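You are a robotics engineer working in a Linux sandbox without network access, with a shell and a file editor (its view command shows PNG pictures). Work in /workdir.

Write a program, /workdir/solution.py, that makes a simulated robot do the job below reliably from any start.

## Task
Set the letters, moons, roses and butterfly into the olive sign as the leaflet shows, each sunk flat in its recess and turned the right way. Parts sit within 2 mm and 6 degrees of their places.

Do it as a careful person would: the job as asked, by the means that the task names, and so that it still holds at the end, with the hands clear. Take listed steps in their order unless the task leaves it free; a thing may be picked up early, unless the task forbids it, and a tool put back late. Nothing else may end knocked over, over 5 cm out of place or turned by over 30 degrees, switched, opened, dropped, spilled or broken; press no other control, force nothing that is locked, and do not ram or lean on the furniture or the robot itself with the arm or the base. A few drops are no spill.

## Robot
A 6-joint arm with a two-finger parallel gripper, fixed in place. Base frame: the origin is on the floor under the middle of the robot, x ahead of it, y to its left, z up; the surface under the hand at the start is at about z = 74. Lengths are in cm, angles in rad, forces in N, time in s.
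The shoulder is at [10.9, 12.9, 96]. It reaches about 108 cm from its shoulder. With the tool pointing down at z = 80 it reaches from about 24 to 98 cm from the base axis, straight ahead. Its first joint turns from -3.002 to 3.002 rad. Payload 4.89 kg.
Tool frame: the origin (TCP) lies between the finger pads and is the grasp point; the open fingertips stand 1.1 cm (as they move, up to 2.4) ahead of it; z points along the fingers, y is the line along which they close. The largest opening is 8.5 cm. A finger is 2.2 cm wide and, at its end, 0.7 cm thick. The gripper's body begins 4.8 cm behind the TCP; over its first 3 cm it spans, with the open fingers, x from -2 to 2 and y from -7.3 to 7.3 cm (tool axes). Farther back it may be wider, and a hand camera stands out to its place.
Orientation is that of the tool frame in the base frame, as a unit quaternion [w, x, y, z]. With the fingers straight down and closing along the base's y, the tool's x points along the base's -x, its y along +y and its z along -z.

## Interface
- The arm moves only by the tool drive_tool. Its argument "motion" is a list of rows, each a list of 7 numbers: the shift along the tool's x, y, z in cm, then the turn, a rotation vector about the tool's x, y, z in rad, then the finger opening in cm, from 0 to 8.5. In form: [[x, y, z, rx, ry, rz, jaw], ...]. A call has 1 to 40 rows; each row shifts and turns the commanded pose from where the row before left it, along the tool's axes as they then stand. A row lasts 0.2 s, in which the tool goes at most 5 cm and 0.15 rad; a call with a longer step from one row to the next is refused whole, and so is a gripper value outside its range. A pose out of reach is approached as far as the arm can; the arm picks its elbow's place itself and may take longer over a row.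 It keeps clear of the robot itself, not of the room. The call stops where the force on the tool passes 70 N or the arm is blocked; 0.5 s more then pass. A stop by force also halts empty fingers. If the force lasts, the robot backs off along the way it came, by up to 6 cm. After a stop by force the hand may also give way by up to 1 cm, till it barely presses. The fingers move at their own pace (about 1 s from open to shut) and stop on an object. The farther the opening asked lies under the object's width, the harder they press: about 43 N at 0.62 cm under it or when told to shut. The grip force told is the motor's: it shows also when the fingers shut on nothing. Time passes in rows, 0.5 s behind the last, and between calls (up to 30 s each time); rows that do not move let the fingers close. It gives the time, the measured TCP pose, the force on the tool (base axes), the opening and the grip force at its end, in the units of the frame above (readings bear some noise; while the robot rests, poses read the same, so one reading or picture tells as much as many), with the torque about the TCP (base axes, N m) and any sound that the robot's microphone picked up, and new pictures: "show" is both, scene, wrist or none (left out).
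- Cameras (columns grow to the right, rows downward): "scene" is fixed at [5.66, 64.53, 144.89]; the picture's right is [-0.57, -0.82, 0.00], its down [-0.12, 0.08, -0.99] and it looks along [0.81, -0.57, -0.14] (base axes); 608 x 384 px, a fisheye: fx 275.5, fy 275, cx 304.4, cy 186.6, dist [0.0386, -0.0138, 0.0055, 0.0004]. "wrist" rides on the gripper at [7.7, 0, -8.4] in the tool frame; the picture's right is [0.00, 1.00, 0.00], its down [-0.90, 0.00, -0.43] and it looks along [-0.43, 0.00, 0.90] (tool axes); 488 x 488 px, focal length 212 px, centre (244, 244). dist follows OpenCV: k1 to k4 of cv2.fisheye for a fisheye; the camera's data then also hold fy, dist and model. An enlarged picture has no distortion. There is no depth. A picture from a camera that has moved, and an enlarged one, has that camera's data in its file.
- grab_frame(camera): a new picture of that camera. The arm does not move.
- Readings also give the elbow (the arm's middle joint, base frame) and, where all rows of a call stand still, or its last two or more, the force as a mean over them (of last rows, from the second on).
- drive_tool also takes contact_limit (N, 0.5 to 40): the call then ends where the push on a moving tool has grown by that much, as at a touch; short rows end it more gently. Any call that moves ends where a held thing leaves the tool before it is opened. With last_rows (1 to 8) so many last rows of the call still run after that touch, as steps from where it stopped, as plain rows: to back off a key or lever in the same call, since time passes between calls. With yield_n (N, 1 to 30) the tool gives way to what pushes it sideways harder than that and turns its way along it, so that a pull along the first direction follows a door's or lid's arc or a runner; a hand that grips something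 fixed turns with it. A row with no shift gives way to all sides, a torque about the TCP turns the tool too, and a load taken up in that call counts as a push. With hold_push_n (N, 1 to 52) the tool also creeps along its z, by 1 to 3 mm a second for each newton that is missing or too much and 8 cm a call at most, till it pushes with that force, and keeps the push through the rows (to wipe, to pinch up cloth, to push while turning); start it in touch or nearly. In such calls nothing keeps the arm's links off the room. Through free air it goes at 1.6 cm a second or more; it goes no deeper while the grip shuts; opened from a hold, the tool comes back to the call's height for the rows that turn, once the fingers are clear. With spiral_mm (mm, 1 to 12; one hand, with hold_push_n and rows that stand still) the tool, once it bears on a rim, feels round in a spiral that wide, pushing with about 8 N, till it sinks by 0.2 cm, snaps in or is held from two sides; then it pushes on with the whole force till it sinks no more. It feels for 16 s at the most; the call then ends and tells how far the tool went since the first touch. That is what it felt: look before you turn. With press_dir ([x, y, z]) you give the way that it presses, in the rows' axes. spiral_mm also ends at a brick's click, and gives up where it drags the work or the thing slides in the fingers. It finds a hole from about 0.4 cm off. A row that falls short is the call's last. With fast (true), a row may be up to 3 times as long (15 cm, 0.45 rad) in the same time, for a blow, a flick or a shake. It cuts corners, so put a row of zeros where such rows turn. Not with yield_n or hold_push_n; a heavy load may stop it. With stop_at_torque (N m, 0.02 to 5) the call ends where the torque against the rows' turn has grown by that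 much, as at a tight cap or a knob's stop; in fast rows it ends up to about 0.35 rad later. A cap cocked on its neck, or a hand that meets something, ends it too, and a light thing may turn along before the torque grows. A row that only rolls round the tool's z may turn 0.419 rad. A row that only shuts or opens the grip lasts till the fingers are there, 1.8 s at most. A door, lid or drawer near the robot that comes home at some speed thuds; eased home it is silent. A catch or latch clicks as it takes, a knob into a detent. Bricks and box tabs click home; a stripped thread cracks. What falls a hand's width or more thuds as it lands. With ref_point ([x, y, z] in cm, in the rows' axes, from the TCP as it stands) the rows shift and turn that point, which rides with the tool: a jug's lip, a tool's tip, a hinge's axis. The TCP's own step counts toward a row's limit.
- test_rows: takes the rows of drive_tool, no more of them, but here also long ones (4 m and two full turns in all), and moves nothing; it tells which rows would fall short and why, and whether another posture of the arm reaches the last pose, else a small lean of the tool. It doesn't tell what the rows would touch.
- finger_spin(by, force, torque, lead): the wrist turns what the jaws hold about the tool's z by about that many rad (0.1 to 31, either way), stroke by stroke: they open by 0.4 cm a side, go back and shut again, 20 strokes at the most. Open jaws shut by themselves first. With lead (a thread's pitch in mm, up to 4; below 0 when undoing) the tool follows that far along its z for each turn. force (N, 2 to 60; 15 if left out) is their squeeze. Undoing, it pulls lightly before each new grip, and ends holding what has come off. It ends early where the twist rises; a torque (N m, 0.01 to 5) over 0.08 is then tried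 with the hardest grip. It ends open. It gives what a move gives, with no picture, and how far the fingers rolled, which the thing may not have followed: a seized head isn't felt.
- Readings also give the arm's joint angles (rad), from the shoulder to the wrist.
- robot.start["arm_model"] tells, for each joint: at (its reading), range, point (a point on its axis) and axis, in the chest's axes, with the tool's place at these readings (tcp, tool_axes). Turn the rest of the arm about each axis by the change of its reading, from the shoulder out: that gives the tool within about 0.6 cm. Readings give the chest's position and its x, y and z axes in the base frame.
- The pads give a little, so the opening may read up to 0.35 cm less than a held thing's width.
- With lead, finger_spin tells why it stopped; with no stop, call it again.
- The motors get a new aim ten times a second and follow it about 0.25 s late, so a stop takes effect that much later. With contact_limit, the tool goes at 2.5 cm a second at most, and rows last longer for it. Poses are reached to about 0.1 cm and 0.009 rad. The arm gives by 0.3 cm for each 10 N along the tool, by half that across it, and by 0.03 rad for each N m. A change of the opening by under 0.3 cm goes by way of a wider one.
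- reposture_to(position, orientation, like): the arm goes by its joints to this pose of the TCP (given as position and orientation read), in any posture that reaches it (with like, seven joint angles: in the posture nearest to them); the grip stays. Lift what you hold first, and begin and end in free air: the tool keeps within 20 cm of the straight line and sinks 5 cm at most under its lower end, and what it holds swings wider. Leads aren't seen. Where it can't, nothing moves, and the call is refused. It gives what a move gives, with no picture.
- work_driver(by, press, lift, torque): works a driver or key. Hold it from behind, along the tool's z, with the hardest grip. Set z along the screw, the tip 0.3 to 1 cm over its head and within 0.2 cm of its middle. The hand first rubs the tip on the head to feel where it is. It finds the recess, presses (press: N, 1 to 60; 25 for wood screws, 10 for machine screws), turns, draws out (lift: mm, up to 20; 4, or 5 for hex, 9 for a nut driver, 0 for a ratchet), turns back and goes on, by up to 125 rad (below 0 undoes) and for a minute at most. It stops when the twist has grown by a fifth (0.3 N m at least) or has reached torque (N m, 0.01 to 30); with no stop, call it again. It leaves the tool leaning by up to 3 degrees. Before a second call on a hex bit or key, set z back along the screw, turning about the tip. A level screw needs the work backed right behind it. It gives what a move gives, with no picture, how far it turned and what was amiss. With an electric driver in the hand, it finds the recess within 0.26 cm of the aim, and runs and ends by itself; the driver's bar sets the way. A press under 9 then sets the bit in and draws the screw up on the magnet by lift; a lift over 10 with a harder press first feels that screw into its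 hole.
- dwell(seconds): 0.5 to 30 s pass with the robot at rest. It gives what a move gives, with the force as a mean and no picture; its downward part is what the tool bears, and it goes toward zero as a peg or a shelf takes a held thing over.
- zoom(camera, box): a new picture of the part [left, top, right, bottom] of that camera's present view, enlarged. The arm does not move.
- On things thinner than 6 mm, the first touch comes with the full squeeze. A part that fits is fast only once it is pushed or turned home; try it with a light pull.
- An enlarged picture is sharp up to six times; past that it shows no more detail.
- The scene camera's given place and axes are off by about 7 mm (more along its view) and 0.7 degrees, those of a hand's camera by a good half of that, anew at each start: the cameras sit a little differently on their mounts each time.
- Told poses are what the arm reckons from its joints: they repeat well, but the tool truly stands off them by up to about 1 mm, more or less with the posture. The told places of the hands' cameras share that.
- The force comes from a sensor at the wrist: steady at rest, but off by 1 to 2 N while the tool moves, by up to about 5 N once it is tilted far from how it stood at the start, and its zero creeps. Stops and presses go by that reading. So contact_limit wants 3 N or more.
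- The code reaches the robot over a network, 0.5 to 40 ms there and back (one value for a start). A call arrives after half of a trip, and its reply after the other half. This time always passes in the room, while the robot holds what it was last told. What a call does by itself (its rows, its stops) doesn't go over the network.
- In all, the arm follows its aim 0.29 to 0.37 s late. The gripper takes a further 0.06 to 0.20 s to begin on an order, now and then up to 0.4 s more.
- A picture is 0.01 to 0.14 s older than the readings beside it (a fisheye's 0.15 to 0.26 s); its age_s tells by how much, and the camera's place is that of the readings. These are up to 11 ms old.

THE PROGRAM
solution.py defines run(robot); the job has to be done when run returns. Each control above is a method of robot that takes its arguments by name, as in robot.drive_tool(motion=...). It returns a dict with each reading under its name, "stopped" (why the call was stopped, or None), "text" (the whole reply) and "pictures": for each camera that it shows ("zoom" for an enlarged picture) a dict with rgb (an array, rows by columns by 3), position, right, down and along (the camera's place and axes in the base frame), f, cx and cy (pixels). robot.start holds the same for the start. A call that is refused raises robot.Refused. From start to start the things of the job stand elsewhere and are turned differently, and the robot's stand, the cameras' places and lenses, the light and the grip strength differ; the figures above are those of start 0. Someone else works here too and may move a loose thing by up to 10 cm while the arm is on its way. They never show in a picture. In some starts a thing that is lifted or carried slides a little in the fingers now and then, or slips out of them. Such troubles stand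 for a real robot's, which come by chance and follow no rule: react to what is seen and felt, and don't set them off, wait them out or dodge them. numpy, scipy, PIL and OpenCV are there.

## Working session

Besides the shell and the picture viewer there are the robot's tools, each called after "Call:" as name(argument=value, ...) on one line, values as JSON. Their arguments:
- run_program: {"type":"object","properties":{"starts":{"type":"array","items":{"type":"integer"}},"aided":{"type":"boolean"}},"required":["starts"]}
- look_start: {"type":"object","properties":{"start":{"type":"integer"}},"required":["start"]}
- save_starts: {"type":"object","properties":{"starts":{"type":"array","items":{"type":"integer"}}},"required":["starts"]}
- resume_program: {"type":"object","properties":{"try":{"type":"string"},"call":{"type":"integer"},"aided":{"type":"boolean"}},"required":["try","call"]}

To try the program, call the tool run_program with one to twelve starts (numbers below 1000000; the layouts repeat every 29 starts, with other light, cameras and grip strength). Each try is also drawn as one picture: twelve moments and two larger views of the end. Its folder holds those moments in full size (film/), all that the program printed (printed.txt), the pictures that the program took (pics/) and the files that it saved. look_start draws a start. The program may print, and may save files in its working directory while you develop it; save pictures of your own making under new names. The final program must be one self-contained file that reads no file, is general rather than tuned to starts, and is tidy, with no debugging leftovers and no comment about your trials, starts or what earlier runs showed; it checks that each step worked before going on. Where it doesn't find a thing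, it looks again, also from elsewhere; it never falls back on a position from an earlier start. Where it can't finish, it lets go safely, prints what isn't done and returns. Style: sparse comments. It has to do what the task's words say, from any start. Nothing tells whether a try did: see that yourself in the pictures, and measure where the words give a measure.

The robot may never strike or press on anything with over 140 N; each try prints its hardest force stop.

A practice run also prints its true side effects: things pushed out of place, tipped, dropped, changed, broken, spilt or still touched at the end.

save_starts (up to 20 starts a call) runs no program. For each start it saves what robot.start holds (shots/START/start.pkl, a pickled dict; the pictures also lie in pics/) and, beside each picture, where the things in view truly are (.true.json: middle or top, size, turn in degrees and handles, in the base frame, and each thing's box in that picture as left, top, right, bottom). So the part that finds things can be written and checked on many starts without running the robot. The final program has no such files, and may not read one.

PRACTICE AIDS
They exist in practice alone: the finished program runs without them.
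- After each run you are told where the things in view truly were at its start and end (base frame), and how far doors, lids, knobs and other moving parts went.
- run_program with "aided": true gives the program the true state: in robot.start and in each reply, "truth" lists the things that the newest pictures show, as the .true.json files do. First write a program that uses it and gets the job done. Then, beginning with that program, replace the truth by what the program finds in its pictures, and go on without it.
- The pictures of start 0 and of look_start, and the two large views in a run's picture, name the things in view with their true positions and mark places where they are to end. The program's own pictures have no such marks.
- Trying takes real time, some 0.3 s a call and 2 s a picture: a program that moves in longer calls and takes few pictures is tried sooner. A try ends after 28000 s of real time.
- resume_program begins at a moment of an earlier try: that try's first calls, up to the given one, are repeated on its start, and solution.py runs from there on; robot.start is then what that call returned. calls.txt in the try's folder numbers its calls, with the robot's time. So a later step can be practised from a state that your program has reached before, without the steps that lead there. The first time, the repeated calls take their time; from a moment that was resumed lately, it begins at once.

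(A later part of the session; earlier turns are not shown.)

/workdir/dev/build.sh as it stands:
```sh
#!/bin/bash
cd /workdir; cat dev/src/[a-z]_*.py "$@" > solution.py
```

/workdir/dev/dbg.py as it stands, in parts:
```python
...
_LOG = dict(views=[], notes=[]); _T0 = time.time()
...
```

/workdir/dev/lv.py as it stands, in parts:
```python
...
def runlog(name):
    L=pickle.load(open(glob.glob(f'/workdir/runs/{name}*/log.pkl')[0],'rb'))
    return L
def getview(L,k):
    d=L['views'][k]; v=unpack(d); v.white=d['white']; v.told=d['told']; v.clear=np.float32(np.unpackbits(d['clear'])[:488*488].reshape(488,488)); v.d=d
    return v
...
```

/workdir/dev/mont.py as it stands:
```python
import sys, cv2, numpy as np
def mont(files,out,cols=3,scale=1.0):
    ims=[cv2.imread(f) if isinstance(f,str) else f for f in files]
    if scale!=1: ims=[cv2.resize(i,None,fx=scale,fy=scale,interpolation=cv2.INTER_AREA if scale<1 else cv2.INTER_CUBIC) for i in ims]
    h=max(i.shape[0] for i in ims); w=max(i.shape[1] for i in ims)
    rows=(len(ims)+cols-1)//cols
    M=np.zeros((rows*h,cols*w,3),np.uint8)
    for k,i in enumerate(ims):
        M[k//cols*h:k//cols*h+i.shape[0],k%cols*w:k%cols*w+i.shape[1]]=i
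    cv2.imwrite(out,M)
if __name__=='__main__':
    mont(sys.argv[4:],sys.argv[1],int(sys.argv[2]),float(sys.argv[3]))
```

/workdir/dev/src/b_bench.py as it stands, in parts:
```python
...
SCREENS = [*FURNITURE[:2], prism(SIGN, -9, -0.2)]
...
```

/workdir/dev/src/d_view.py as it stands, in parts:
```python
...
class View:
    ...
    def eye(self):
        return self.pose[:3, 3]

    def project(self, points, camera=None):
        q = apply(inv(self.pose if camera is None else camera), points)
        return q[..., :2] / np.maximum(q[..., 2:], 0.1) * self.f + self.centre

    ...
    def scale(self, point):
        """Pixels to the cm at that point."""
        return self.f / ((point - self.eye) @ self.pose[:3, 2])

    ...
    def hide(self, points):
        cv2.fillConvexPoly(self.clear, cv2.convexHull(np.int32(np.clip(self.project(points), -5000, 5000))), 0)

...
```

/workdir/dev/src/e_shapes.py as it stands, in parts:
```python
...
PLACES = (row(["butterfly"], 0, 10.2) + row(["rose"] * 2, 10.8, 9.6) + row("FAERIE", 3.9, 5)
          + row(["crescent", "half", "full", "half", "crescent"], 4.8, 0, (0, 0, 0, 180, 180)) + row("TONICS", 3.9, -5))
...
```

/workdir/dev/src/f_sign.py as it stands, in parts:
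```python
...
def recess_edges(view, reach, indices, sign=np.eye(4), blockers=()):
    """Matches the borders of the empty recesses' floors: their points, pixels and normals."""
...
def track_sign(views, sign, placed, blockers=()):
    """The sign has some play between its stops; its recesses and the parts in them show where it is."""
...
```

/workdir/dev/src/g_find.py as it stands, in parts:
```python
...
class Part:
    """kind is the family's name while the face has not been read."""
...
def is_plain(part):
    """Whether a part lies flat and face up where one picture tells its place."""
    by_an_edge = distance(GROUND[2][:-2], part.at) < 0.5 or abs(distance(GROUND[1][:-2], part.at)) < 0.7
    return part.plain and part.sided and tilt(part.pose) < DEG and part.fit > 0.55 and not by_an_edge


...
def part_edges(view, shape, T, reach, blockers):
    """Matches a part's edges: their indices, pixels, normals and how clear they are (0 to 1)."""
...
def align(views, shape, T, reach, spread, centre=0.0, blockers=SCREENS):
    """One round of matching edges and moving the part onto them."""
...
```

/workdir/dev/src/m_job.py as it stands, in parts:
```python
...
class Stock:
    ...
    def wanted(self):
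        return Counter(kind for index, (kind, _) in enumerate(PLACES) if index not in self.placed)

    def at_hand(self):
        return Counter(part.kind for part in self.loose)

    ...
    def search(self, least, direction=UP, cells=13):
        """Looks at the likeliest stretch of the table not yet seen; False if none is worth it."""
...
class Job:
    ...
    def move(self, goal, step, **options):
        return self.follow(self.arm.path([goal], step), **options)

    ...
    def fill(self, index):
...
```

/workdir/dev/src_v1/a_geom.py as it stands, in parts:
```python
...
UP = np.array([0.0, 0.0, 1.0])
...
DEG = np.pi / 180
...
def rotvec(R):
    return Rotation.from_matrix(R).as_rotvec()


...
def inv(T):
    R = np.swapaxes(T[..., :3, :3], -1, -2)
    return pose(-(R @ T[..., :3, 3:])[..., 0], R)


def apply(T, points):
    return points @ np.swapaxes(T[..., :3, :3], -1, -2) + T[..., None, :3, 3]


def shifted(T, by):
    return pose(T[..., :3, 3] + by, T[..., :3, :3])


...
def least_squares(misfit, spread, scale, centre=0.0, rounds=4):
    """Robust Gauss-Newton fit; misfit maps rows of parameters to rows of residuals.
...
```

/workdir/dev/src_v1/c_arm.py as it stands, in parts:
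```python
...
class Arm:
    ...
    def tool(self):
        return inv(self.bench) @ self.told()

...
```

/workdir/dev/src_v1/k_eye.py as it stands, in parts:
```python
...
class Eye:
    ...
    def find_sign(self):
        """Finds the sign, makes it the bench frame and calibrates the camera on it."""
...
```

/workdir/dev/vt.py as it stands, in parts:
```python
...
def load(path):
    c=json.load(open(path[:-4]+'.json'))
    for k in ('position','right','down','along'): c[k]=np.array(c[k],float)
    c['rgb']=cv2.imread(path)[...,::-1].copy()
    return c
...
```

```bash
cd /workdir/dev; ./build.sh; python lv.py 012_start15 44 45 228 236 237 239 245 254 last; cat ds.py; grep -h "^\[.*\(ins \|sign \)" ../runs/012_start0*/notes.txt | cut -c1-150 | head -44
```

```text
import sys,glob,pickle,time; sys.path.insert(0,'/workdir'); sys.path.insert(0,'/workdir/dev')
from solution import *
from mont import mont
def unpack(d):
    P=d['pose']; v=View(dict(position=P[:3,3],right=P[:3,0],down=P[:3,1],along=P[:3,2],f=d['f'],cx=d['centre'][0]+.5,cy=d['centre'][1]+.5,rgb=cv2.imdecode(d['png'],1)),np.eye(4),np.eye(4)); v.tool=d.get('tool'); return v
def data(s):
    D=pickle.load(open(sorted(glob.glob(f'/workdir/runs/0[01]*_start{s}/data.pkl'))[-1],'rb'))
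    D['survey']=[unpack(v) for v in D['survey']]; D['close']=[(t,[unpack(v) for v in vs]) for t,vs in D['close']]
    w=mat_colour(D['survey'])
    for v in D['survey']+[v for t,vs in D['close'] for v in vs]: v.white=w
    return D
def kind_of(t): return t['name'].split()[1].upper() if 'letter' in t['name'] else t['name'].split()[0]
def draw(v,parts,im=None,k=1):
    im=cv2.resize(v.rgb[...,::-1],None,fx=k,fy=k,interpolation=cv2.INTER_CUBIC) if im is None else im
    for p in parts:
        seen,_=p.shape.seen_edges(apply(inv(p.pose),v.eye[None])[0])
        P,t,srt=p.shape.edges[0][seen],p.shape.edges[1][seen],p.shape.edges[5][seen]
        a=(v.project(apply(p.pose,P-.07*t))+.5)*k-.5; b=(v.project(apply(p.pose,P+.07*t))+.5)*k-.5
        for u,w,c in zip(a,b,srt): cv2.line(im,np.int32(u*16),np.int32(w*16),[(0,0,255),(255,0,255),(0,255,0)][c],1+(v.scale(p.at)*k>40),cv2.LINE_AA,4)
        cv2.putText(im,f'{p.kind[:4]} {tilt(p.pose)/DEG:.0f} {p.fit:.2f}',np.int32(v.project(p.at[None])[0]*k+(-45,-2.2*v.scale(p.at)*k)),0,.5+.5*(v.scale(p.at)*k>40),(0,0,160),1+(v.scale(p.at)*k>40))
    return im
[81s v14] ins 0 butterfly fit 0.81 moved [-0.01  0.07  0.02] [ 0.  -0.2  0.1]
[86s v14]   sign [ 0.02 -0.02] 0.1 e0 [0.04 0.03] land [ 0.07  0.07 -0.08]
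[105s v18] ins 1 rose fit 0.86 moved [ 0.12  0.06 -0.  ] [-0.  0.  0.]
[110s v18]   sign [-0.04 -0.02] -0.0 e0 [-0.01  0.02] land [0.01 0.04 0.01]
[125s v21] ins 2 rose fit 0.87 moved [ 0.02  0.06 -0.01] [-0. -0.  0.]
[130s v21]   sign [ 0.   -0.02] -0.0 e0 [ 0.01 -0.01] land [0.03 0.02 0.  ]
[146s v24] ins 3 F fit 0.92 moved [ 0.01  0.07 -0.01] [0.  0.1 0. ]
[152s v24]   sign [-0.02  0.03] -0.1 e0 [0.04 0.  ] land [-0.    0.08  0.3 ] w0 -0.01
[171s v27] ins 4 A fit 0.81 moved [ 0.02  0.05 -0.  ] [ 0.  -0.4 -0.1]
[184s v27]   sign [ 0.   -0.05] 0.1 e0 [0.03 0.04] land [0.02 0.06 0.42] w0 0.40 w0.13 0.41 w0.26 0.02
[206s v30] ins 5 E fit 0.91 moved [0.21 0.06 0.01] [-0.   0.1  0.3]
[212s v30]   sign [0.   0.01] 0.1 e0 [-0.02 -0.05] land [-0.02 -0.04  0.42] w0 0.00
[230s v33] ins 6 R fit 0.84 moved [0.02 0.06 0.01] [ 0.  -0.1 -0.1]
[243s v33]   sign [ 0.02 -0.03] 0.1 e0 [-0.02 -0.04] land [-0.05 -0.02  0.38] w0 0.37 w0.13 0.38 w0.26 -0.01
[267s v38] ins 7 I fit 0.88 moved [ 0.01  0.05 -0.01] [-0.   0.   0.3]
[273s v38]   sign [ 0.01 -0.06] 0.0 e0 [-0.   -0.02] land [0.08 0.05 0.23] w0 0.02
[320s v45] ins 8 E fit 0.88 moved [ 0.09  0.07 -0.01] [ 0.  -0.1 -0.1]
[324s v45]   sign [-0.01 -0.05] 0.1 e0 [0.02 0.04] land [ 0.02  0.04 -0.04]
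[344s v50] ins 9 crescent fit 0.91 moved [-0.02  0.08  0.04] [0.  0.4 0.1]
[349s v50]   sign [-0.04 -0.03] 0.0 e0 [-0.04  0.14] land [ 0.02 -0.01 -0.04]
[378s v55] ins 10 half fit 0.86 moved [0.16 0.07 0.09] [0.  0.3 0.1]
[384s v55]   sign [-0.04  0.04] 0.1 e0 [-0.09  0.  ] land [-0.05  0.05 -0.06]
[401s v58] ins 11 full fit 0.92 moved [0.03 0.07 0.07] [0.  0.2 0. ]
[406s v58]   sign [-0.02 -0.04] 0.1 e0 [-0.01 -0.15] land [-0.01  0.03 -0.1 ]
[421s v61] ins 12 half fit 0.93 moved [0.   0.06 0.03] [0.  0.3 0.2]
[426s v61]   sign [-0.05 -0.04] 0.1 e0 [0.03 0.06] land [ 0.03  0.05 -0.04]
[445s v64] ins 13 crescent fit 0.85 moved [-0.07  0.07  0.05] [-0.  -0.1  0.3]
[450s v64]   sign [ 0.02 -0.05] 0.1 e0 [-0.    0.09] land [ 0.08  0.02 -0.1 ]
[490s v71] ins 14 T fit 0.85 moved [0.15 0.07 0.01] [ 0.   0.4 -0. ]
[500s v71]   sign [ 0.01 -0.02] 0.0 e0 [-0.01 -0.03] land [-0.01 -0.01  0.38] w0 0.36 w0.13 -0.00
[515s v74] ins 15 O fit 0.83 moved [0.22 0.06 0.03] [ 0.  -0.1  0. ]
[521s v74]   sign [-0.05 -0.12] 0.2 e0 [ 0.1 -0. ] land [0.07 0.06 0.33] w0 0.00
[586s v89] ins 17 I fit 0.91 moved [0.13 0.06 0.02] [ 0.   0.1 -0. ]
[596s v89]   sign [-0.1  -0.09] 0.2 e0 [ 0.06 -0.01] land [0.02 0.08 0.32] w0 0.29 w0.13 0.01
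[636s v94] ins 18 C fit 0.87 moved [0.17 0.07 0.02] [ 0.  -0.1  0.1]
[642s v94]   sign [-0.05 -0.14] 0.1 e0 [ 0. -0.] land [0.04 0.02 0.32] w0 -0.01
[661s v97] ins 19 S fit 0.88 moved [0.14 0.07 0.02] [0.  0.1 0. ]
[667s v97]   sign [-0.09 -0.11] 0.2 e0 [-0.02 -0.09] land [-0.03 -0.07  0.42] w0 0.01
```

View /workdir/dev/m1.png

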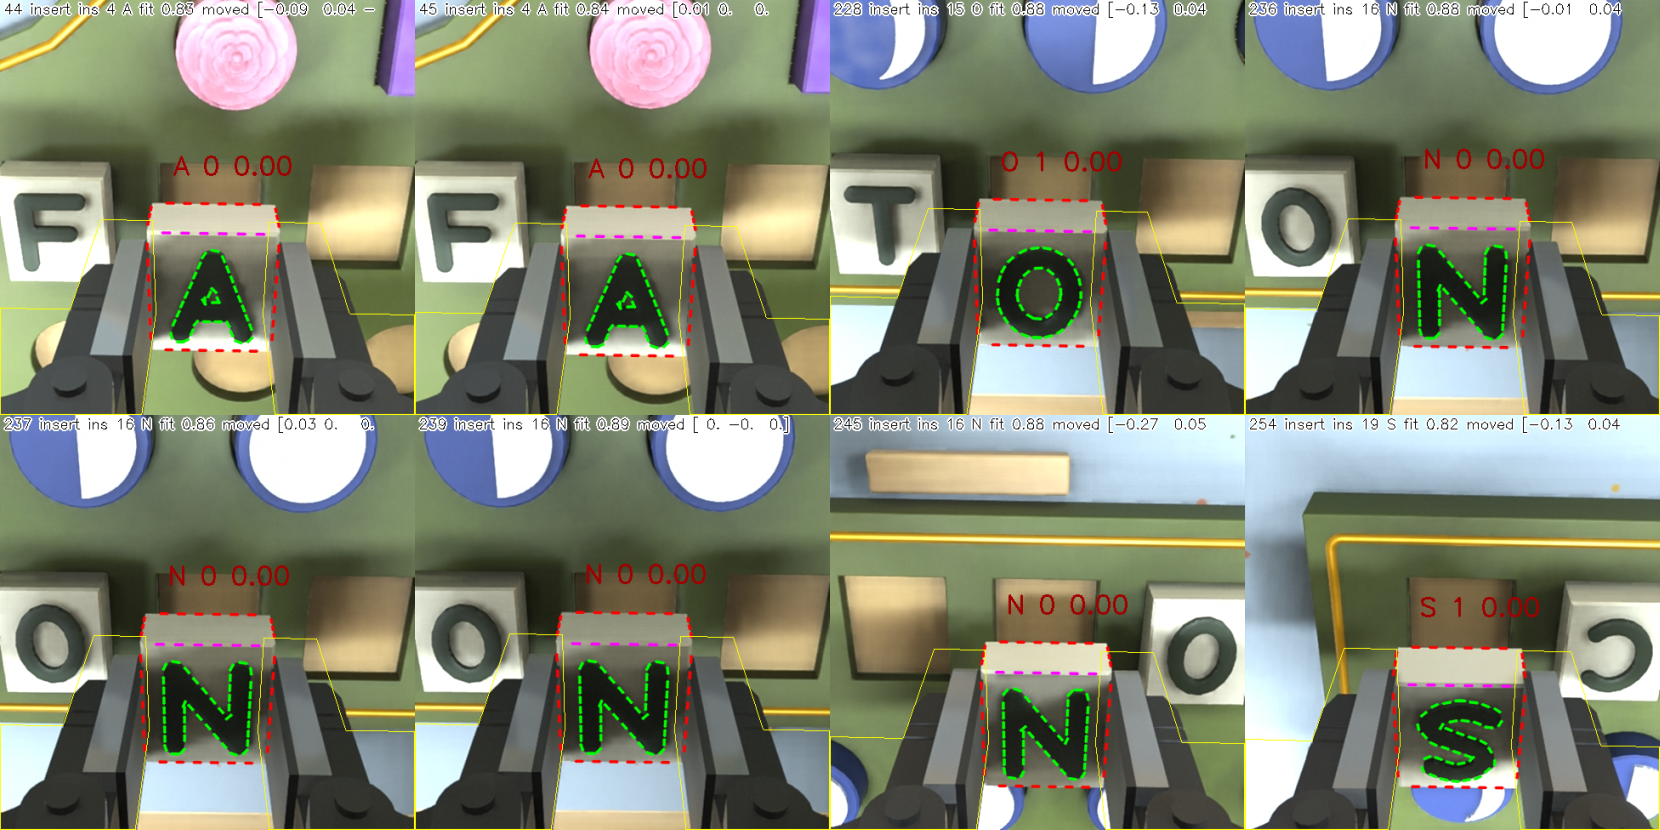

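```bash
cd /workdir/dev; cat > t30.py <<'E'
from lv import *
import re
for name in sys.argv[1:]:
    L=runlog(name); print(name,'corr',L['corr'][:3,3].round(2),(rotvec(L['corr'][:3,:3])/DEG).round(2),'z',L['bench'][2,3].round(3))
    notes=L['notes']
    for n,line in enumerate(notes):
        m=re.match(r'\[\d+s v(\d+)\] ins (\d+) (\w+)',line)
        if not m: continue
        k,idx=int(m[1])-1,int(m[2]); v=getview(L,k); kind,T,_=v.d['parts'][-1]; P=Part(kind,T)
        v.hide(apply(T,1.05*P.shape.skin))
        placed=v.d['placed']; sign=track_sign([v],v.d['sign'],placed)
        R=v.tool[:3,:3]; out=[]
        def shift(p,q,nn):
            def mis(x): return np.sum((v.project(p+(x[:,:1]*R[:,0]+x[:,1:]*R[:,1])[:,None])-q)*nn,-1)/v.scale(p.mean(0))
            return least_squares(mis,(.5,.5),.02)
        parts={i:Part(PLACES[i][0],sign@t) for i,t in placed.items()}
        for i in range(20):
            rel=apply(inv(v.tool),PLACES[i][1][None,:3,3])[0]
            if i in placed:
                e=part_edges(v,parts[i].shape,parts[i].pose,.3,SCREENS)
                if len(e[0])>15: out.append((i!=idx,f"P({rel[0]:.0f},{rel[1]:.0f}){shift(apply(parts[i].pose,parts[i].shape.edges[0][e[0]]),e[1],e[2]).round(2)}"))
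            else:
                p,q,nn=recess_edges(v,.4,[i],sign,[p.solid for p in parts.values()])
                if len(p)>4: out.append((i!=idx,f"r({rel[0]:.0f},{rel[1]:.0f}){shift(p,q,nn).round(2)}"))
        print(k,kind[:4],notes[n+1].split('land')[-1][:52],'|',' '.join(o[1] for o in sorted(out)[:4]).replace('0.','.').replace('  ',' '))
E
python t30.py 012_start15 012_start0 | cut -c1-170
```

```text
012_start15 corr [-0.07  0.08  0.02] [-0.16 -0.13 -0.83] z 76.52
24 butt  [-0.04  0.   -0.1 ] | r(-1,0)[. .] r(-0,-5)[.  .01] r(-0,5)[ .01 -.02] r(4,-2)[-.01 . ]
28 rose  [-0.07  0.02 -0.03] | r(-0,0)[ .01 -. ] P(-1,-5)[.01 .02] r(4,4)[-.  -.01] r(5,-3)[-. .]
34 rose  [-0.04  0.01  0.36] w0 0.02 | r(0,0)[.01 . ] P(-1,5)[ .01 -. ] r(5,-0)[-. .] r(5,-4)[ . -.]
37 F  [ 0.05 -0.    0.37] w0 0.28 w0.13 0.02 | r(0,-0)[-.01 -.01] r(-0,-5)[-.  .01] r(-4,-0)[ .01 -. ] r(-8,-0)[ .01 -.01]
44 A  [-0.02  0.02  0.43] w0 0.40 w0.13 0.38 w0.26 0.38 | r(-0,-0)[-.01 -. ] P(-0,-4)[.  .01] P(4,0)[-.01 .01] r(-0,4)[ .  -.01]
45 A  [0.05 0.01 0.44] w0 0.41 w0.13 0.41 w0.26 0.03 | r(-0,-0)[-.01 -. ] P(-0,-4)[.  .01] P(4,0)[-.01 .01] r(-0,4)[ .01 -.01]
50 E  [ 0.03 -0.01  0.4 ] w0 0.39 w0.13 0.37 w0.26 0.02 | r(-0,0)[ . -.] P(-4,0)[-.01 .01] P(2,-5)[.01 .01] r(-3,5)[ .01 -. ]
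198 I  [-0.06  0.06  0.39] w0 0.37 w0.13 0.37 w0.26 0.00 | r(-0,0)[-.  .01] r(-1,5)[ .  -.01] r(-4,0)[-. -.] r(4,0)[-. -.]
201 E  [0.01 0.1  0.42] w0 0.39 w0.13 0.38 w0.26 0.01 | r(-0,0)[.  .01] P(-4,0)[ .02 -.01] r(-1,5)[ .  -.01] r(-8,0)[-.01 -. ]
206 cres  [0.08 0.08 0.38] w0 0.35 w0.13 0.34 w0.26 0.04 | r(1,-0)[-.01 . ] P(3,4)[-.01 . ] r(-2,-5)[. .] r(-5,-3)[ .01 -. ]
209 half  [-0.15 -0.05  0.17] w0 0.00 | r(-0,0)[ .01 -. ] P(-2,-5)[.  .01] r(3,-3)[-. .] r(3,5)[-. -.]
212 full  [-0.09  0.04 -0.1 ] | r(0,0)[. .] P(-5,2)[.03 .02] P(0,5)[ .  -.01] r(-5,-2)[.01 . ]
215 half  [-0.01  0.    0.32] w0 0.23 w0.13 -0.06 | r(0,-0)[ . -.] P(5,1)[-. .] r(-3,-6)[-. -.] r(-5,-1)[ . -.]
220 cres  [ 0.08 -0.01 -0.05] | r(0,-0)[ . -.] P(-1,5)[ .03 -.02] P(5,1)[-. -.] r(1,-5)[.  .01]
223 T  [-0.05  0.05  0.3 ] w0 0.01 | r(0,0)[-. -.] P(-5,0)[-.01 . ] r(0,-4)[. .]
228 O  [0.01 0.   0.41] w0 0.39 w0.13 0.41 w0.26 0.37 | r(-1,-0)[-.01 . ] P(-1,-4)[-.01 .01] P(4,-4)[-.01 -.01] P(4,1)[.  .01]
229 O  [-0.05  0.05  0.43] w0 0.41 w0.13 0.41 w0.26 0.42 | r(-1,-0)[-. -.] P(-1,-4)[-.01 .01] P(4,-4)[-.01 -.01] P(4,1)[.  .01]
230 O  [-0.07  0.01  0.42] w0 0.39 w0.13 0.37 w0.26 0.37 | r(-1,-0)[-. .] P(-1,-4)[-.  .02] P(4,-4)[-.01 -. ] P(4,1)[-. .]
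231 O  [-0.06  0.09  0.42] w0 0.40 w0.13 0.41 w0.26 0.02 | r(-1,0)[-.01 . ] P(-1,-4)[-.  .01] P(4,-4)[-.01 -.01] P(4,1)[.  .01]
236 N  [-0.01  0.1   0.38] w0 0.36 w0.13 0.35 w0.26 0.35 | r(-0,-0)[-.01 -.01] P(-0,-4)[.01 .01] P(5,-3)[-.01 .01] P(5,2)[ . -.]
237 N  [-0.08  0.05  0.42] w0 0.40 w0.13 0.40 w0.26 0.42 | r(-0,0)[-.  .01] P(-0,-4)[. .] P(5,-3)[-.01 -. ] P(5,2)[.01 . ]
238 N  [-0.05  0.03  0.44] w0 0.42 w0.13 0.40 w0.26 0.39 | r(-0,0)[-. -.] P(-0,-4)[. .] P(5,-3)[-.01 . ] P(5,2)[.01 . ]
239 N  [-0.09  0.09  0.43] w0 0.41 w0.13 0.42 w0.26 0.40 | r(-0,0)[-. -.] P(-0,-4)[.  .01] P(5,-3)[-.01 .01] P(5,2)[ .  -.01]
245 N  [-0.06  0.01  0.21] w0 0.02 | r(0,0)[-.01 -. ] P(0,4)[-.  -.01] r(0,-4)[.  .01]
248 I  [-0.02 -0.03  0.34] w0 0.30 w0.13 -0.01 | r(-0,-0)[-.01 -. ] P(2,5)[-.02 .02] P(4,-0)[.  .01] r(-4,-0)[ .01 -. ]
251 C  [-0.05 -0.02  0.28] w0 0.01 | r(0,0)[-. .] P(-5,1)[ .03 -. ] P(0,4)[-.  -.02] r(0,-4)[. .]
254 S  [-0.07 -0.02  0.03] | r(0,0)[-. .] P(-0,4)[ .  -.01] P(-5,0)[ .01 -. ]
284 rose  [-0.04  0.08  0.33] w0 -0.01 | r(0,0)[ . -.] P(-0,-5)[-. .] P(5,-3)[ .  -.02] P(5,1)[-.  .01]
424 rose  [-0.07  0.02  0.07] w0 0.07 | r(-0,0)[-.01 . ] P(-1,-5)[-.01 -.01] P(4,-3)[.01 .01] P(5,1)[. .]
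012_start0 corr [ 0.22  0.   -0.09] [0.15 0.   0.13] z 76.48
13 butt  [ 0.07  0.07 -0.08] | r(1,-0)[-.  .01] r(-1,5)[ .01 -.01] r(-5,1)[ .01 -.01] r(3,5)[ . -.]
17 rose  [0.01 0.04 0.01] | r(0,-0)[ . -.] P(-1,-5)[.01 .03] r(5,-3)[.  .01] r(5,0)[-. -.]
20 rose  [0.03 0.02 0.  ] | r(0,0)[. .] P(-1,5)[.01 .01] r(5,-0)[-. .] r(5,-4)[ . -.]
23 F  [-0.    0.08  0.3 ] w0 -0.01 | r(0,0)[-. -.] r(-0,-5)[-.  .01] r(-8,0)[ .01 -. ]
26 A  [0.02 0.06 0.42] w0 0.40 w0.13 0.41 w0.26 0.02 | r(0,-0)[-. .] P(-4,-0)[.04 . ] P(1,-5)[.02 .04] r(1,5)[ .  -.01]
29 E  [-0.02 -0.04  0.42] w0 0.00 | r(0,0)[-.01 -.01] P(-2,5)[ .04 -.01] P(4,0)[-. .] r(-2,-5)[-.  .01]
32 R  [-0.05 -0.02  0.38] w0 0.37 w0.13 0.38 w0.26 -0.01 | r(1,-0)[-. -.] P(-1,-5)[.01 .02] P(-3,-0)[.04 . ] r(-1,5)[ .01 -.02]
37 I  [0.08 0.05 0.23] w0 0.02 | r(0,-0)[. .] P(-0,-5)[.02 .04] P(-4,-0)[.01 .01] r(-1,5)[ .01 -.01]
44 E  [ 0.02  0.04 -0.04] | r(-0,-0)[.01 .01] P(-0,4)[ .02 -. ] r(5,0)[-.01 .01] r(5,5)[-.  -.01]
49 cres  [ 0.02 -0.01 -0.04] | r(-0,0)[ . -.] P(-5,0)[ .04 -.01] r(0,-5)[.  .01] r(5,-4)[-.01 . ]
54 half  [-0.05  0.05 -0.06] | r(-0,0)[ .  -.01] P(-0,5)[ .03 -.04] P(5,1)[-.  -.01] r(-1,-5)[.  .01]
57 full  [-0.01  0.03 -0.1 ] | r(-0,-0)[-.01 -. ] P(-0,5)[ .02 -.02] P(-5,-2)[.04 .01] P(-5,2)[ .05 -. ]
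60 half  [ 0.03  0.05 -0.04] | r(-0,0)[ .01 -.01] P(-3,5)[ .03 -.01] P(-5,2)[.02 .01] P(2,4)[-.01 . ]
63 cres  [ 0.08  0.02 -0.1 ] | r(0,-0)[-.01 .01] P(-4,-1)[-.02 -.03] P(2,-5)[-. .] r(-1,5)[ .  -.01]
70 T  [-0.01 -0.01  0.38] w0 0.36 w0.13 -0.00 | r(0,0)[-.01 -. ] P(5,0)[-. .] r(0,4)[ .01 -.01]
73 O  [0.07 0.06 0.33] w0 0.00 | r(0,-0)[. .] P(-4,-0)[.02 . ] P(-4,-5)[-.06 .02] P(1,-5)[-.01 -.02]
88 I  [0.02 0.08 0.32] w0 0.29 w0.13 0.01 | r(-0,0)[-. .] P(-3,5)[.08 .17] P(2,5)[-.  .02] r(-8,-0)[ .02 -. ]
93 C  [0.04 0.02 0.32] w0 -0.01 | r(0,-0)[ . -.] P(-1,-5)[-.01 -.03] P(-4,-0)[.04 . ] P(4,-5)[.01 .01]
96 S  [-0.03 -0.07  0.42] w0 0.01 | r(-0,0)[-. .] P(0,5)[. .] P(4,0)[. .]
```

```bash
cd /workdir/dev; cat > t31.py <<'E'
from lv import *
import re
for name in sys.argv[1:]:
    L=runlog(name); print(name,'corr',L['corr'][:3,3].round(2),(rotvec(L['corr'][:3,:3])/DEG).round(2),'z',L['bench'][2,3].round(3))
    notes=L['notes']
    for n,line in enumerate(notes):
        m=re.match(r'\[\d+s v(\d+)\] ins (\d+) (\w+)',line)
        if not m: continue
        k,idx=int(m[1])-1,int(m[2]); v=getview(L,k); kind,T,_=v.d['parts'][-1]; P=Part(kind,T)
        h=inv(v.tool)@T
        w=copy.copy(v); w.pose=inv(v.tool)@v.pose
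        F=h
        for reach in (.2,.1,.1,.1): F=align([w],P.shape,F,reach,(.5,.5,.5,.1,.1,.1),0,())
        G=h
        for reach in (.2,.1,.1,.1): G=align([w],P.shape,G,reach,(.5,.5,.001,.1,.1,.1),0,())
        print(k,kind[:4],notes[n+1].split('land')[-1][:52].ljust(52),'yaw %4.0f'%(np.arctan2(v.tool[1,0],v.tool[0,0])/DEG),h[:3,3].round(2),'gap %.2f'%v.d['gap'],'free',(F-h)[:3,3].round(2),(rotvec(F[:3,:3]@h[:3,:3].T)/DEG).round(1),(G-h)[:2,3].round(2))
E
python t31.py 012_start15 012_start0 012_start1| cut -c1-170 | sed 's/0\./\./g'
```

```text
012_start15 corr [-.07  .08  .02] [-.16 -.13 -.83] z 76.52
24 butt  [-.04  .   -.1 ]                                 yaw  -90 [-.01  .05  2.35] gap 4.00 free [-.02 -.    .03] [.5 .1 .2] [. .]
28 rose  [-.07  .02 -.03]                                 yaw  -90 [-.07  .05  2.27] gap 2.56 free [ .01  .01 -.01] [-.2  .1  1.8] [.   .01]
34 rose  [-.04  .01  .36] w0 .02                         yaw  -90 [.06 .04 2.22] gap 2.60 free [-.02  .01  .04] [ .3 -2.   1.7] [.   .01]
37 F  [ .05 -.    .37] w0 .28 w.13 .02              yaw -180 [-.    .04  2.2 ] gap 3.00 free [-.   -.    .01] [.4 .1 .1] [ . -.]
44 A  [-.02  .02  .43] w0 .40 w.13 .38 w.26 .38   yaw   90 [-.02  .04  2.21] gap 2.60 free [-.01  .    .01] [ .  -.2  . ] [-.  .]
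45 A  [.05 .01 .44] w0 .41 w.13 .41 w.26 .03      yaw   90 [-.    .05  2.19] gap 2.60 free [-.01 -.    .02] [ .1 -.1  .1] [ . -.]
50 E  [ .03 -.01  .4 ] w0 .39 w.13 .37 w.26 .02   yaw    0 [-.27  .05  2.23] gap 3.00 free [-.03 -.    .03] [ .5 -1.7  .2] [-.01 -.  ]
198 I  [-.06  .06  .39] w0 .37 w.13 .37 w.26 .00   yaw   -0 [.02 .03 2.22] gap 3.00 free [-.02  .01  .02] [-.1 -.7 -.2] [-.    .01]
201 E  [.01 .1  .42] w0 .39 w.13 .38 w.26 .01      yaw   -0 [-.21  .05  2.26] gap 3.00 free [-.02 -.    .02] [ .2 -.8 -.1] [-. -.]
206 cres  [.08 .08 .38] w0 .35 w.13 .34 w.26 .04      yaw  150 [.24 .03 2.38] gap 2.96 free [-.03  .01  .03] [-.9  .  -1.9] [.   .01]
209 half  [-.15 -.05  .17] w0 .00                         yaw  -45 [-.13  .06  2.23] gap 3.00 free [-.03 -.01  .04] [1.1 .1 .3] [ .01 -.  ]
212 full  [-.09  .04 -.1 ]                                 yaw  -90 [-.1   .04  2.23] gap 3.00 free [-.02  .    .03] [-.4 -.2 -. ] [. .]
215 half  [-.01  .    .32] w0 .23 w.13 -.06             yaw -165 [-.01  .04  2.27] gap 2.96 free [ .    .01 -.  ] [-.3  .2 -.2] [.   .01]
220 cres  [ .08 -.01 -.05]                                 yaw -166 [-.19  .04  2.18] gap 2.96 free [ .01  .   -.01] [-.   .3 -.2] [. .]
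223 T  [-.05  .05  .3 ] w0 .01                         yaw  -90 [.01 .05 2.28] gap 2.60 free [-.    .01  .01] [-.3  .4 -.1] [-.    .01]
228 O  [.01 .   .41] w0 .39 w.13 .41 w.26 .37      yaw   90 [-.18  .04  2.19] gap 2.60 free [-.01  .01  .02] [-.5  .4 -.2] [.   .01]
229 O  [-.05  .05  .43] w0 .41 w.13 .41 w.26 .42   yaw   90 [-.16  .04  2.16] gap 2.60 free [-.03  .01  .04] [-.5  .1 -.3] [. .]
230 O  [-.07  .01  .42] w0 .39 w.13 .37 w.26 .37   yaw   90 [-.18  .04  2.19] gap 2.60 free [-.01  .01  .01] [-.5  .  -.3] [.   .01]
231 O  [-.06  .09  .42] w0 .40 w.13 .41 w.26 .02   yaw   90 [-.16  .04  2.16] gap 2.60 free [-.03  .01  .04] [-.5 -.1 -.3] [.   .01]
236 N  [-.01  .1   .38] w0 .36 w.13 .35 w.26 .35   yaw   90 [.05 .04 2.29] gap 2.60 free [ .02 -.   -.02] [.5 .8 .1] [ . -.]
237 N  [-.08  .05  .42] w0 .40 w.13 .40 w.26 .42   yaw   90 [.08 .05 2.25] gap 2.60 free [-.   -.01  .01] [.5 .5 .1] [ .   -.01]
238 N  [-.05  .03  .44] w0 .42 w.13 .40 w.26 .39   yaw   90 [.06 .05 2.27] gap 2.60 free [ .01 -.01 -.01] [.5 .3 .2] [ .   -.01]
239 N  [-.09  .09  .43] w0 .41 w.13 .42 w.26 .40   yaw   89 [.06 .05 2.26] gap 2.60 free [-.   -.01  .  ] [.5 .2 .2] [ . -.]
245 N  [-.06  .01  .21] w0 .02                         yaw  -90 [-.3   .05  2.3 ] gap 2.60 free [ .01 -.   -.01] [.2 .4 .1] [ . -.]
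248 I  [-.02 -.03  .34] w0 .30 w.13 -.01             yaw  180 [-.16  .03  2.28] gap 3.00 free [ .    .04 -.  ] [-2.5  .5 -1.8] [.   .04]
251 C  [-.05 -.02  .28] w0 .01                         yaw  -91 [-.15  .04  2.29] gap 2.60 free [-.01  .01  .02] [-.3  .2 -.2] [.   .01]
254 S  [-.07 -.02  .03]                                 yaw  -90 [-.53  .04  2.56] gap 2.60 free [ .01  .   -.01] [.4 .5 .1] [. .]
284 rose  [-.04  .08  .33] w0 -.01                        yaw  -90 [.   .05 2.63] gap 2.60 free [ .    .01 -.  ] [.2 .  2.9] [. .]
424 rose  [-.07  .02  .07] w0 .07                         yaw  -91 [-.47  .05  2.36] gap 2.56 free [-. -.  .] [-3.3 -.3  1.5] [-. -.]
012_start0 corr [ .22  .   -.09] [.15 .   .13] z 76.48
13 butt  [ .07  .07 -.08]                                 yaw   -0 [.44 .07 2.26] gap 2.99 free [-.01 -.    .01] [ .3 -.2  . ] [-. -.]
17 rose  [.01 .04 .01]                                    yaw  -90 [.18 .06 2.15] gap 2.60 free [ .02  .01 -.03] [-3.  -.6  .2] [.01 .01]
20 rose  [.03 .02 .  ]                                    yaw  -90 [.05 .06 2.28] gap 2.60 free [ .03  .01 -.03] [-2.6  .2  2.3] [.   .01]
23 F  [-.    .08  .3 ] w0 -.01                        yaw -180 [.01 .07 2.23] gap 2.99 free [ .01 -.   -.01] [.4 .1 .2] [ . -.]
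26 A  [.02 .06 .42] w0 .40 w.13 .41 w.26 .02      yaw   -0 [.05 .05 2.23] gap 2.99 free [-.01  .    .01] [ .6 -.7  .4] [-.  .]
29 E  [-.02 -.04  .42] w0 .00                         yaw -180 [.21 .06 2.18] gap 2.99 free [.   .01 .  ] [-.6  .1 -.1] [.   .01]
32 R  [-.05 -.02  .38] w0 .37 w.13 .38 w.26 -.01  yaw   -0 [.4  .06 2.22] gap 2.99 free [-.    .01 -.  ] [-.7 -.1 -.5] [-.    .01]
37 I  [.08 .05 .23] w0 .02                            yaw   -0 [-.03  .05  2.23] gap 2.99 free [ .02  .02 -.03] [-.8  .2 -.4] [.   .02]
44 E  [ .02  .04 -.04]                                 yaw  -90 [.05 .07 2.28] gap 2.60 free [ .01  .   -.01] [ .1  .  -. ] [-.  .]
49 cres  [ .02 -.01 -.04]                                 yaw  -89 [-.    .08  2.33] gap 2.99 free [-.01  .    .02] [-.3  .3  .3] [. .]
54 half  [-.05  .05 -.06]                                 yaw -165 [.22 .07 2.35] gap 2.96 free [-.05 -.    .06] [.8 .1 .8] [. .]
57 full  [-.01  .03 -.1 ]                                 yaw  -90 [.01 .07 2.33] gap 2.99 free [-.03  .    .04] [ .1 -.3  4.5] [. .]
60 half  [ .03  .05 -.04]                                 yaw -120 [-.1   .06  2.29] gap 2.96 free [-.02  .    .03] [-.2  .1  .1] [. .]
63 cres  [ .08  .02 -.1 ]                                 yaw   15 [-.15  .07  2.26] gap 2.96 free [-.05 -.    .06] [ .8 -.5  1.6] [. .]
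70 T  [-.01 -.01  .38] w0 .36 w.13 -.00             yaw   90 [.19 .07 2.28] gap 2.60 free [ . -. -.] [.5 .2 .1] [ . -.]
73 O  [.07 .06 .33] w0 .00                            yaw    0 [.17 .06 2.26] gap 2.99 free [-.02  .01  .02] [-.9 -.2 -.9] [-.    .02]
88 I  [.02 .08 .32] w0 .29 w.13 .01                 yaw -180 [.03 .06 2.2 ] gap 2.99 free [-.02  .02  .02] [ .1  .1 -.1] [.   .02]
93 C  [.04 .02 .32] w0 -.01                           yaw    1 [.22 .07 2.19] gap 2.99 free [-.02  .    .02] [ .2 -.5  .1] [-.  .]
96 S  [-.03 -.07  .42] w0 .01                         yaw -179 [.11 .07 2.32] gap 2.99 free [-.01 -.    .01] [.4 .5 . ] [-. -.]
012_start1 corr [-.07  .08  .02] [-.16 -.13 -.83] z 76.52
24 butt  [-.04  .   -.1 ]                                 yaw  -90 [-.01  .05  2.35] gap 4.00 free [-.02 -.    .03] [.5 .1 .2] [. .]
28 rose  [-.07  .02 -.03]                                 yaw  -90 [-.07  .05  2.27] gap 2.56 free [ .01  .01 -.01] [-.2  .1  1.8] [.   .01]
34 rose  [-.04  .01  .36] w0 .02                         yaw  -90 [.06 .04 2.22] gap 2.60 free [-.02  .01  .04] [ .3 -2.   1.7] [.   .01]
37 F  [ .05 -.    .37] w0 .28 w.13 .02              yaw -180 [-.    .04  2.2 ] gap 3.00 free [-.   -.    .01] [.4 .1 .1] [ . -.]
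44 A  [-.02  .02  .43] w0 .40 w.13 .38 w.26 .38   yaw   90 [-.02  .04  2.21] gap 2.60 free [-.01  .    .01] [ .  -.2  . ] [-.  .]
45 A  [.05 .01 .44] w0 .41 w.13 .41 w.26 .03      yaw   90 [-.    .05  2.19] gap 2.60 free [-.01 -.    .02] [ .1 -.1  .1] [ . -.]
50 E  [ .03 -.01  .4 ] w0 .39 w.13 .37 w.26 .02   yaw    0 [-.27  .05  2.23] gap 3.00 free [-.03 -.    .03] [ .5 -1.7  .2] [-.01 -.  ]
198 I  [-.06  .06  .39] w0 .37 w.13 .37 w.26 .00   yaw   -0 [.02 .03 2.22] gap 3.00 free [-.02  .01  .02] [-.1 -.7 -.2] [-.    .01]
201 E  [.01 .1  .42] w0 .39 w.13 .38 w.26 .01      yaw   -0 [-.21  .05  2.26] gap 3.00 free [-.02 -.    .02] [ .2 -.8 -.1] [-. -.]
206 cres  [.08 .08 .38] w0 .35 w.13 .34 w.26 .04      yaw  150 [.24 .03 2.38] gap 2.96 free [-.03  .01  .03] [-.9  .  -1.9] [.   .01]
209 half  [-.15 -.05  .17] w0 .00                         yaw  -45 [-.13  .06  2.23] gap 3.00 free [-.03 -.01  .04] [1.1 .1 .3] [ .01 -.  ]
212 full  [-.09  .04 -.1 ]                                 yaw  -90 [-.1   .04  2.23] gap 3.00 free [-.02  .    .03] [-.4 -.2 -. ] [. .]
215 half  [-.01  .    .32] w0 .23 w.13 -.06             yaw -165 [-.01  .04  2.27] gap 2.96 free [ .    .01 -.  ] [-.3  .2 -.2] [.   .01]
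220 cres  [ .08 -.01 -.05]                                 yaw -166 [-.19  .04  2.18] gap 2.96 free [ .01  .   -.01] [-.   .3 -.2] [. .]
223 T  [-.05  .05  .3 ] w0 .01                         yaw  -90 [.01 .05 2.28] gap 2.60 free [-.    .01  .01] [-.3  .4 -.1] [-.    .01]
228 O  [.01 .   .41] w0 .39 w.13 .41 w.26 .37      yaw   90 [-.18  .04  2.19] gap 2.60 free [-.01  .01  .02] [-.5  .4 -.2] [.   .01]
229 O  [-.05  .05  .43] w0 .41 w.13 .41 w.26 .42   yaw   90 [-.16  .04  2.16] gap 2.60 free [-.03  .01  .04] [-.5  .1 -.3] [. .]
230 O  [-.07  .01  .42] w0 .39 w.13 .37 w.26 .37   yaw   90 [-.18  .04  2.19] gap 2.60 free [-.01  .01  .01] [-.5  .  -.3] [.   .01]
231 O  [-.06  .09  .42] w0 .40 w.13 .41 w.26 .02   yaw   90 [-.16  .04  2.16] gap 2.60 free [-.03  .01  .04] [-.5 -.1 -.3] [.   .01]
236 N  [-.01  .1   .38] w0 .36 w.13 .35 w.26 .35   yaw   90 [.05 .04 2.29] gap 2.60 free [ .02 -.   -.02] [.5 .8 .1] [ . -.]
237 N  [-.08  .05  .42] w0 .40 w.13 .40 w.26 .42   yaw   90 [.08 .05 2.25] gap 2.60 free [-.   -.01  .01] [.5 .5 .1] [ .   -.01]
238 N  [-.05  .03  .44] w0 .42 w.13 .40 w.26 .39   yaw   90 [.06 .05 2.27] gap 2.60 free [ .01 -.01 -.01] [.5 .3 .2] [ .   -.01]
239 N  [-.09  .09  .43] w0 .41 w.13 .42 w.26 .40   yaw   89 [.06 .05 2.26] gap 2.60 free [-.   -.01  .  ] [.5 .2 .2] [ . -.]
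245 N  [-.06  .01  .21] w0 .02                         yaw  -90 [-.3   .05  2.3 ] gap 2.60 free [ .01 -.   -.01] [.2 .4 .1] [ . -.]
248 I  [-.02 -.03  .34] w0 .30 w.13 -.01             yaw  180 [-.16  .03  2.28] gap 3.00 free [ .    .04 -.  ] [-2.5  .5 -1.8] [.   .04]
251 C  [-.05 -.02  .28] w0 .01                         yaw  -91 [-.15  .04  2.29] gap 2.60 free [-.01  .01  .02] [-.3  .2 -.2] [.   .01]
254 S  [-.07 -.02  .03]                                 yaw  -90 [-.53  .04  2.56] gap 2.60 free [ .01  .   -.01] [.4 .5 .1] [. .]
284 rose  [-.04  .08  .33] w0 -.01                        yaw  -90 [.   .05 2.63] gap 2.60 free [ .    .01 -.  ] [.2 .  2.9] [. .]
424 rose  [-.07  .02  .07] w0 .07                         yaw  -91 [-.47  .05  2.36] gap 2.56 free [-. -.  .] [-3.3 -.3  1.5] [-. -.]
```

```bash
cd /workdir; ls runs/012_start15*/ | head; sed -n 60,66p runs/012_start15*/calls.txt | cut -c1-300; ls shots/0 shots/0/pics; python -c "
import json,glob
print(json.load(open(glob.glob('shots/0/pics/*wrist.true.json')[0])))" | cut -c1-900
```

```text
calls.txt
film
film.png
log.pkl
notes.txt
pics
printed.txt
solution.py
60 130.4 s drive_tool
61 132.2 s drive_tool
62 132.2 s zoom
63 134.8 s drive_tool
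64 134.8 s zoom
65 137.4 s drive_tool
66 137.4 s zoom
shots/0:
pics
start.pkl

shots/0/pics:
000_scene.json
000_scene.png
000_scene.true.json
000_wrist.json
000_wrist.png
000_wrist.true.json
{'time_s': 0.0, 'things': [{'name': 'letter f tile', 'centre': [50.1, -13.6, 74.6], 'size': [2.6, 3.0, 1.3], 'yaw': -13.0, 'tilt': 0, 'foot_top_z': [74.0, 75.3], 'box': [184, 146, 203, 165]}, {'name': 'letter a tile', 'centre': [78.0, -17.5, 75.7], 'size': [2.6, 3.0, 1.3], 'yaw': 108.0, 'tilt': 0, 'foot_top_z': [75.1, 76.4], 'box': [180, 275, 197, 290]}, {'name': 'letter e tile', 'centre': [62.9, 40.8, 75.7], 'size': [2.6, 3.0, 1.3], 'yaw': 176.0, 'tilt': 0, 'foot_top_z': [75.1, 76.4], 'box': [450, 214, 474, 229]}, {'name': 'letter r tile', 'centre': [51.0, 41.3, 74.6], 'size': [2.6, 3.0, 1.3], 'yaw': 82.0, 'tilt': 0, 'foot_top_z': [74.0, 75.3], 'box': [473, 150, 488, 169]}, {'name': 'letter i tile', 'centre': [78.1, 30.3, 75.7], 'size': [2.6, 3.0, 1.3], 'yaw': -58.0, 'tilt': 0, 'foot_top_z': [75.1, 76.4], 'box': [381, 274, 398, 290]}, {'name': 'letter e tile', 'centre': [67.3, -3.7, 75.
```

```bash
cd /workdir/dev; cat > e5.py <<'E'

_seat = Job.seat
_LOG['probe'] = []
def _probe(self, tool, shape):
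    arm = self.arm
    rec = dict(tool=tool, sign=self.stock.sign, kind=self.held.kind, taps=[], v=len(_LOG['views']) - 1)
    for dx, dy in ((0.4, 0), (-0.4, 0), (0, 0.4), (0, -0.4), (0.25, 0), (-0.25, 0), (0, 0.25), (0, -0.25), (0.12, 0), (-0.12, 0), (0, 0.12), (0, -0.12), (0, 0)):
        aim = shifted(tool, tool[:3, :3] @ (dx, dy, 0) * (1, 1, 0))
        self.move(shifted(aim, 0.7 * UP), 0.5, rest=3)
        up = (arm.tool, arm.reading['force'], arm.reading['wrist_torque'])
        self.move(shifted(aim, 0.15 * UP), 0.2, rest=3)
        rec['taps'].append((dx, dy, up, (arm.tool, arm.reading['force'], arm.reading['wrist_torque'])))
        self.move(shifted(aim, 0.7 * UP), 0.5, rest=0)
    h = _seat(self, tool, shape)
    rec['end'] = (arm.tool, arm.reading['force'], arm.reading['wrist_torque'])
    _LOG['probe'].append(rec)
    return h
Job.seat = _probe
def _run(self):
    stock = self.stock
    self.eye.find_sign()
    while stock.wanted() - stock.at_hand() and stock.search(12):
        pass
    stock.loose = [p for p in stock.loose if p.kind != p.family]
    n = 0
    for index in (3, 4, 5, 14, 15, 16, 17, 18, 19, 7):
        if any(p.kind == PLACES[index][0] and is_plain(p) for p in stock.loose) and n < 7:
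            self.fill(index); n += 1
Job.run = _run
E
./build.sh dev/dbg.py dev/e5.py
```

```text
(no output)
```

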